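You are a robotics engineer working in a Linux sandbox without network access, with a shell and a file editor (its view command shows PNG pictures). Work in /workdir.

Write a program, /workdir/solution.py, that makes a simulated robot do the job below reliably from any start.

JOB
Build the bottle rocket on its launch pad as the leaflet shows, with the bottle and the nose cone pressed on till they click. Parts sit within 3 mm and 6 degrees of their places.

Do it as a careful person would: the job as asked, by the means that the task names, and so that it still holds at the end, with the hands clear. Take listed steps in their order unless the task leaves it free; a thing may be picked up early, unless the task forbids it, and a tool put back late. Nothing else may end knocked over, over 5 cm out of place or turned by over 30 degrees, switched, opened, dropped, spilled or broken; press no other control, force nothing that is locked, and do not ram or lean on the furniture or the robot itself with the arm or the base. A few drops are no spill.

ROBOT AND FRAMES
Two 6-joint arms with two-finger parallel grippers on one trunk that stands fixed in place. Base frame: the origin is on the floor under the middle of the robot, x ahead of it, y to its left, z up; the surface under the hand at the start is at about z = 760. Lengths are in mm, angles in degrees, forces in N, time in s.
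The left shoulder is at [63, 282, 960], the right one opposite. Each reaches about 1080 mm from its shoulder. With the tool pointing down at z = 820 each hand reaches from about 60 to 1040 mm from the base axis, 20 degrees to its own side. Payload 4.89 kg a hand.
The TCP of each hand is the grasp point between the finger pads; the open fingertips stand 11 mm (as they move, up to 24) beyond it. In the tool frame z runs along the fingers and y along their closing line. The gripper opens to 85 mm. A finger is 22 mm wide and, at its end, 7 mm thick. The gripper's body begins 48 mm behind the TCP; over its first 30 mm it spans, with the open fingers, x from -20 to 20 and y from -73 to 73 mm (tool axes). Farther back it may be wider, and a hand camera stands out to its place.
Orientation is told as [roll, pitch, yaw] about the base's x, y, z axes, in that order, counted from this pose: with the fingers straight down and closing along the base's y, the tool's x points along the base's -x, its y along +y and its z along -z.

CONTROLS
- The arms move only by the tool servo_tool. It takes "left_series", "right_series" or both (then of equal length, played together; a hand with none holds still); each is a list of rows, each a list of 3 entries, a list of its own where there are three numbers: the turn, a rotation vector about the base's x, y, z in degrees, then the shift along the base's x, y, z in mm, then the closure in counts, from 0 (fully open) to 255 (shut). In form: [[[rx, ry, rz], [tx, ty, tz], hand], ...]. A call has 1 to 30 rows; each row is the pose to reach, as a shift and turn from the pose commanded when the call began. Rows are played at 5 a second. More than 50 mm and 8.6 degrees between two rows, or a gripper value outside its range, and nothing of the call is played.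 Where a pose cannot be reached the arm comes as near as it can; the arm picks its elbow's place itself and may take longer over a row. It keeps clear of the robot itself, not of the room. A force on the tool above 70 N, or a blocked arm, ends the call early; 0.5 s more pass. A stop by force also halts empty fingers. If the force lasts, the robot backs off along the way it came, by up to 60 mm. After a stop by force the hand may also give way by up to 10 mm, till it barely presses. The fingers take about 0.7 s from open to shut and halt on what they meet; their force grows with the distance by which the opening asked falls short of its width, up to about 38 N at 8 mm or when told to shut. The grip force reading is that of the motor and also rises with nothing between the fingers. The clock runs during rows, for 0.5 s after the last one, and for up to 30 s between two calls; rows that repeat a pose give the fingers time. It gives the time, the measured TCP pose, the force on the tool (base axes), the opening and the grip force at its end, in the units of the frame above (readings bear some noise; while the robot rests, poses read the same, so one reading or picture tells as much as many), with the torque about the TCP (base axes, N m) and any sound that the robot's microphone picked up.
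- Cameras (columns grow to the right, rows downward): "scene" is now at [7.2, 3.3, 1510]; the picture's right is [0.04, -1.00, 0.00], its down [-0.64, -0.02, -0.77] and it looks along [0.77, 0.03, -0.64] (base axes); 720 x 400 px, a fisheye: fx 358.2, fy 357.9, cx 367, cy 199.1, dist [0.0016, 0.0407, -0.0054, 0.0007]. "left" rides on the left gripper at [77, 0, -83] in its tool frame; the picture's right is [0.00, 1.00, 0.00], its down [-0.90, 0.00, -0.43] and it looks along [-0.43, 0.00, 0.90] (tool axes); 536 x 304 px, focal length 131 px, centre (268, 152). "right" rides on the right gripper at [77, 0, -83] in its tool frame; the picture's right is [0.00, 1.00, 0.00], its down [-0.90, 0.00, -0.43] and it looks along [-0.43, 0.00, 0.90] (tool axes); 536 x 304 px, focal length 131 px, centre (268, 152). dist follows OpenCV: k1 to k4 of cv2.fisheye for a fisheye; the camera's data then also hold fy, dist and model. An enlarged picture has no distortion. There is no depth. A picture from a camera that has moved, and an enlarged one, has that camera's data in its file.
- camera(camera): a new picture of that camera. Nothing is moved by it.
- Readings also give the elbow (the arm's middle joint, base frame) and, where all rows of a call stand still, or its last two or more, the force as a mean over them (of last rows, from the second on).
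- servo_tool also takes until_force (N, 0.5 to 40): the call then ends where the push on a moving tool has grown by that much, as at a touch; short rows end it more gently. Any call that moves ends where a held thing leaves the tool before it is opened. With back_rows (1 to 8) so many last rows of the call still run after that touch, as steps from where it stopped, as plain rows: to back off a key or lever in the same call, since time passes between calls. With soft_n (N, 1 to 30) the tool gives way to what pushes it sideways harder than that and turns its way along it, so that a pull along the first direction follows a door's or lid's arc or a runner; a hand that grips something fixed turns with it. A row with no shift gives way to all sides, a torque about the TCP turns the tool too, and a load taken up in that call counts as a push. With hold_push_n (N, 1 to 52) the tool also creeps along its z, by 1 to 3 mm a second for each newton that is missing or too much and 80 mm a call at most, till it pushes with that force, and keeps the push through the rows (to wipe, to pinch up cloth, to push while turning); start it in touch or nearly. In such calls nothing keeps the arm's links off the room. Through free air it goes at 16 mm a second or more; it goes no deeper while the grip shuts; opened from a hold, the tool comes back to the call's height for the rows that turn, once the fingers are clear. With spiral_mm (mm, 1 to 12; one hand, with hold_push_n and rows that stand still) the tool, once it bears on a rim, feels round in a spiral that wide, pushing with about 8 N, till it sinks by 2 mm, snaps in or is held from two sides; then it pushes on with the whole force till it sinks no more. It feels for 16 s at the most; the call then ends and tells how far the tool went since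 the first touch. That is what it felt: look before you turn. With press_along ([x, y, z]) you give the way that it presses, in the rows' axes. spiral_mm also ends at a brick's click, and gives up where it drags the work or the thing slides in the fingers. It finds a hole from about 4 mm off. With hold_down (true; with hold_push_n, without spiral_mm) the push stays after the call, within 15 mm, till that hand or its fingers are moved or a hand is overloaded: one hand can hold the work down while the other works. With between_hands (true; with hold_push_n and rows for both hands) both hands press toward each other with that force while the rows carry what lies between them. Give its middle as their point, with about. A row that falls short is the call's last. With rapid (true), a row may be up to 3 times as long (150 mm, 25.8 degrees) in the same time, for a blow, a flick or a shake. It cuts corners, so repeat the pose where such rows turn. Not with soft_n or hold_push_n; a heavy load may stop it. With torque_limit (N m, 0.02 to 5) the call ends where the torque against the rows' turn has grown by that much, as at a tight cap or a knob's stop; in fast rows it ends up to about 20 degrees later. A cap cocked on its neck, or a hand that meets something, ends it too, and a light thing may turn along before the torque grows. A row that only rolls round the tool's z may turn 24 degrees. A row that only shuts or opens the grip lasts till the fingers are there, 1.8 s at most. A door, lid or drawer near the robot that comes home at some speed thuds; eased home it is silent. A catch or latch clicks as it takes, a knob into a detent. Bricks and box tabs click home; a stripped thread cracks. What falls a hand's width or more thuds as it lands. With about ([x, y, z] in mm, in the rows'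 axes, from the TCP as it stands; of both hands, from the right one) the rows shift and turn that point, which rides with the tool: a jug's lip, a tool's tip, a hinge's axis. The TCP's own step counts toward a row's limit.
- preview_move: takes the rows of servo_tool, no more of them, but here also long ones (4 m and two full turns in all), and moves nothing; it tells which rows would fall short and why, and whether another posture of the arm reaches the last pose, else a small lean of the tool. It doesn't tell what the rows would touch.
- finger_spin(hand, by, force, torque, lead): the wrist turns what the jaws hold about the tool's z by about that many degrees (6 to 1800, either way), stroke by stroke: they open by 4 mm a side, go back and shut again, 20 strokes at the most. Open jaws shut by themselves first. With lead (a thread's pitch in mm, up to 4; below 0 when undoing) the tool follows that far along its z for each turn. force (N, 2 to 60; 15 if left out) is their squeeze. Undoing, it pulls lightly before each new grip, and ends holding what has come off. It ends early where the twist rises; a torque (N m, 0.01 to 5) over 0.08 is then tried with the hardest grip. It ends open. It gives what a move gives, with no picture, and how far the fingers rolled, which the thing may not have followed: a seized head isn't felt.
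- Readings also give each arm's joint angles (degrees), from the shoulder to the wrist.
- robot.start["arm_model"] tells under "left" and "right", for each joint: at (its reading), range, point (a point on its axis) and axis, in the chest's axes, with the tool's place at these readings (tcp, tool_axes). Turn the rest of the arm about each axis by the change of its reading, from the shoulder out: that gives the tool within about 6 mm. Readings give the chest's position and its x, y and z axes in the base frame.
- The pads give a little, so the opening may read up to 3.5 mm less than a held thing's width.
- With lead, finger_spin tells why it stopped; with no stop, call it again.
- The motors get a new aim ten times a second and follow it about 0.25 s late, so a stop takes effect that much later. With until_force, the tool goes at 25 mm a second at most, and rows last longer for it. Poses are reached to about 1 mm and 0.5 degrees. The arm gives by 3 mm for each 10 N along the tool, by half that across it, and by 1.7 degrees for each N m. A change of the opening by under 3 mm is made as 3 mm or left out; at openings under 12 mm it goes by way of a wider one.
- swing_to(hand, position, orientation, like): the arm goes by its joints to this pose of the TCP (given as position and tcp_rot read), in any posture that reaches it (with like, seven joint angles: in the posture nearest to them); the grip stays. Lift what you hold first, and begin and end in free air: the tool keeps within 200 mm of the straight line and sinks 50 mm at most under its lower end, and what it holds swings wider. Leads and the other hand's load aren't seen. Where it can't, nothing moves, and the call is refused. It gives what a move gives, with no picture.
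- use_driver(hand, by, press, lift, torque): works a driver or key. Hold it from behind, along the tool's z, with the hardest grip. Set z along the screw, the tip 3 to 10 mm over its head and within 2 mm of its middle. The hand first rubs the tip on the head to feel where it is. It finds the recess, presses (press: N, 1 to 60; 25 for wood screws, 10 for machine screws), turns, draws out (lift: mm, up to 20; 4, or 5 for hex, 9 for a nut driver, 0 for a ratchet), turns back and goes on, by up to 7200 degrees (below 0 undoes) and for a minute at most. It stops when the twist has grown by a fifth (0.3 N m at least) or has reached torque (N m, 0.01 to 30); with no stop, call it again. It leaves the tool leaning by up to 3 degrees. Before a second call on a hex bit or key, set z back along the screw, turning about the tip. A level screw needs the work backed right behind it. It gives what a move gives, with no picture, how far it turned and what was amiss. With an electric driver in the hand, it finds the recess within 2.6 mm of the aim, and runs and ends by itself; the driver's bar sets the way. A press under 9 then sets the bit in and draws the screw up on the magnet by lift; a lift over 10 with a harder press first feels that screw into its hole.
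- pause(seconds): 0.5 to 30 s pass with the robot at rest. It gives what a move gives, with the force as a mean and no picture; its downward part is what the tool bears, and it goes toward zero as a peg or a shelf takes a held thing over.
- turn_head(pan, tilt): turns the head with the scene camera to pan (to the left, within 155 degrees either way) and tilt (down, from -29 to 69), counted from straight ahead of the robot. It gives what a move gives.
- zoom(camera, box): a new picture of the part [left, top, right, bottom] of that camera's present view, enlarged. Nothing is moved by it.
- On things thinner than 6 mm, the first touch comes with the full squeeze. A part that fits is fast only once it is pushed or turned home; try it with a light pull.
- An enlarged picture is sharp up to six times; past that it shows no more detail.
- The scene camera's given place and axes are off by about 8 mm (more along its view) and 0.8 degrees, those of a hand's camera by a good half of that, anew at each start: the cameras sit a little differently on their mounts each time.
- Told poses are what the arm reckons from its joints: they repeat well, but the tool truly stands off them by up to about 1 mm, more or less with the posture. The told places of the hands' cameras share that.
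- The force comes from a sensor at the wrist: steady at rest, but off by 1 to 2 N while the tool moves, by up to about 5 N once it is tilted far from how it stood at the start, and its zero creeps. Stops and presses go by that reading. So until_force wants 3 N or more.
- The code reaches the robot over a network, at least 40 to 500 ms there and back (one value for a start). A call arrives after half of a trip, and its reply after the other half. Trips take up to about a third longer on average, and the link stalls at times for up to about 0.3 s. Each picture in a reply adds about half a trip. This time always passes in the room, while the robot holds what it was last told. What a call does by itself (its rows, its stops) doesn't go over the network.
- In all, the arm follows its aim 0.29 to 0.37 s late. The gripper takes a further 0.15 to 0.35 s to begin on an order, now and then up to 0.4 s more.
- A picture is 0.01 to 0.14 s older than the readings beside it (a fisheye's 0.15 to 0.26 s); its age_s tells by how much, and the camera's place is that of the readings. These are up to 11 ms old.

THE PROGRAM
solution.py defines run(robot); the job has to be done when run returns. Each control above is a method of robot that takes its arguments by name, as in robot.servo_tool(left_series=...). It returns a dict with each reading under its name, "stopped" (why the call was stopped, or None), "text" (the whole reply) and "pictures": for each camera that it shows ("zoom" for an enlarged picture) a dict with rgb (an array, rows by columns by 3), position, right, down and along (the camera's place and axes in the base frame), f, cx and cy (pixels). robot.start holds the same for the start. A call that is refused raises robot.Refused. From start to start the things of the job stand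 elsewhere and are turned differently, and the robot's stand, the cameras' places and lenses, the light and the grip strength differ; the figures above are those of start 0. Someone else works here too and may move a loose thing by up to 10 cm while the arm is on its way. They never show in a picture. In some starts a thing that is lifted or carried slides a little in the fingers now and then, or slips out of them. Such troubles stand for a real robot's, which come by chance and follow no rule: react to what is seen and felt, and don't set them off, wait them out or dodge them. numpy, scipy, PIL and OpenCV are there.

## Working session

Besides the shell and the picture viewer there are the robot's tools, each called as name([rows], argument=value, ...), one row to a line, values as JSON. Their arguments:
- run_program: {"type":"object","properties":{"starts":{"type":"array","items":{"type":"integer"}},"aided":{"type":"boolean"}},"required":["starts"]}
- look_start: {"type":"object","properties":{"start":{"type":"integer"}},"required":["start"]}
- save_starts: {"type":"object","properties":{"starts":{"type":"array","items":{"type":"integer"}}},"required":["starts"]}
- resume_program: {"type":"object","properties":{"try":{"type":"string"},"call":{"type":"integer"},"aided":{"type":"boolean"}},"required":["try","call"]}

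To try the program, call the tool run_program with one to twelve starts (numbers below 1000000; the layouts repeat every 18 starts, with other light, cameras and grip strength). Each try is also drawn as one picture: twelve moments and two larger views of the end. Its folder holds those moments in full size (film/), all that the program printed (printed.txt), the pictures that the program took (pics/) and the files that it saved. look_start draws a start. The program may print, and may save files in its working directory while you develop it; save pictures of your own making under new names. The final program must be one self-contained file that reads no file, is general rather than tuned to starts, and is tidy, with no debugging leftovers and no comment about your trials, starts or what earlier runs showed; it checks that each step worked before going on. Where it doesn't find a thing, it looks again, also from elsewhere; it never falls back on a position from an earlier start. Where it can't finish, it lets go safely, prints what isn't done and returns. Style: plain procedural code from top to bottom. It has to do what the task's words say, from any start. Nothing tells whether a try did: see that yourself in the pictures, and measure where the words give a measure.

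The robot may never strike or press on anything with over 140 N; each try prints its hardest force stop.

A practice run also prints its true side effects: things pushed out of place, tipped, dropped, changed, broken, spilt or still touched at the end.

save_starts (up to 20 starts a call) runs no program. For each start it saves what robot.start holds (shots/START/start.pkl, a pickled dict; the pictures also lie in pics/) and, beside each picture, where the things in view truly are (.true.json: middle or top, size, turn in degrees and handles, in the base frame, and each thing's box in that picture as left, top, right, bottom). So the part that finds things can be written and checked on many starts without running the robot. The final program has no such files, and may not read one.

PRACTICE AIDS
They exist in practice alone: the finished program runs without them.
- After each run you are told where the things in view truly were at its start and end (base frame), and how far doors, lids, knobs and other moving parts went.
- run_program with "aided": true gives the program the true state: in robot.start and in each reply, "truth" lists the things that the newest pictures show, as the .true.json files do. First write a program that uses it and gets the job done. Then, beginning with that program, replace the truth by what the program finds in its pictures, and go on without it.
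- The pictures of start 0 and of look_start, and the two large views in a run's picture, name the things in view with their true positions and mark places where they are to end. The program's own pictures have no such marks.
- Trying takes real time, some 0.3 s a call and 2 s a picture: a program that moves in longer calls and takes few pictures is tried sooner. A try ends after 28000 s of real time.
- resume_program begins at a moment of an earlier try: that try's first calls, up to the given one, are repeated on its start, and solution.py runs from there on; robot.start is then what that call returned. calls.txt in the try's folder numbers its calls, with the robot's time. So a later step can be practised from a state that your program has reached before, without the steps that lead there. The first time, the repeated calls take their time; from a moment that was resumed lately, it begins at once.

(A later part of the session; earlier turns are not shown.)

View /workdir/o.png

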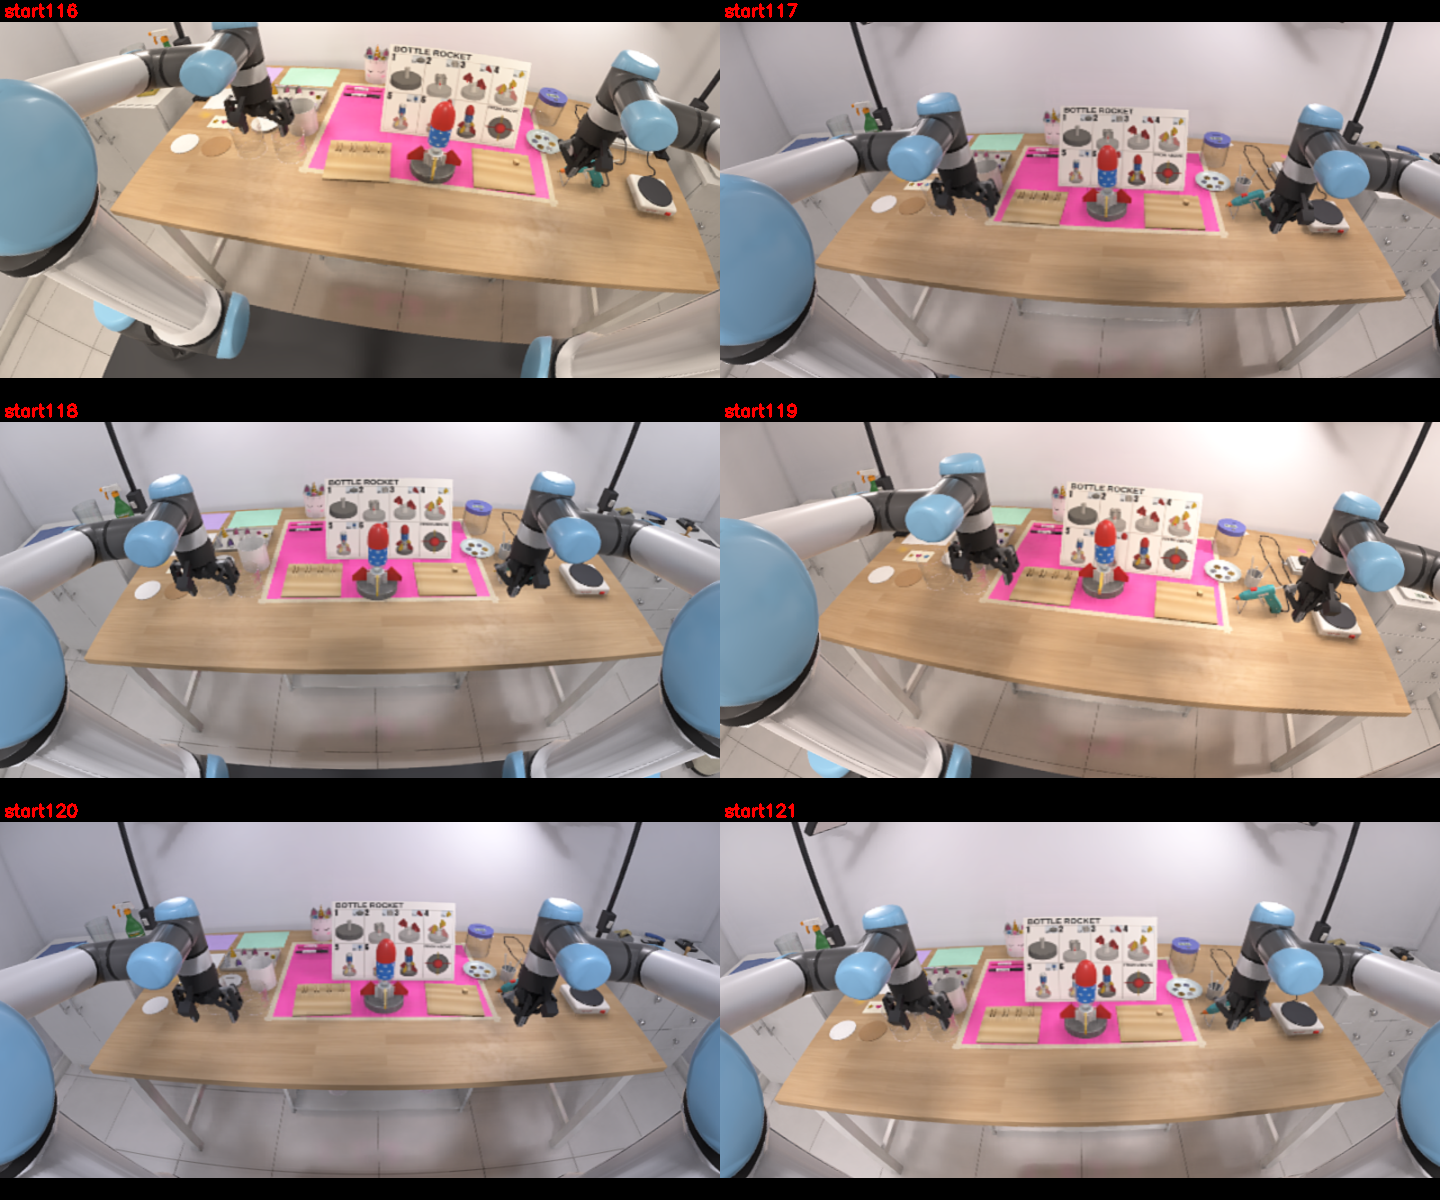

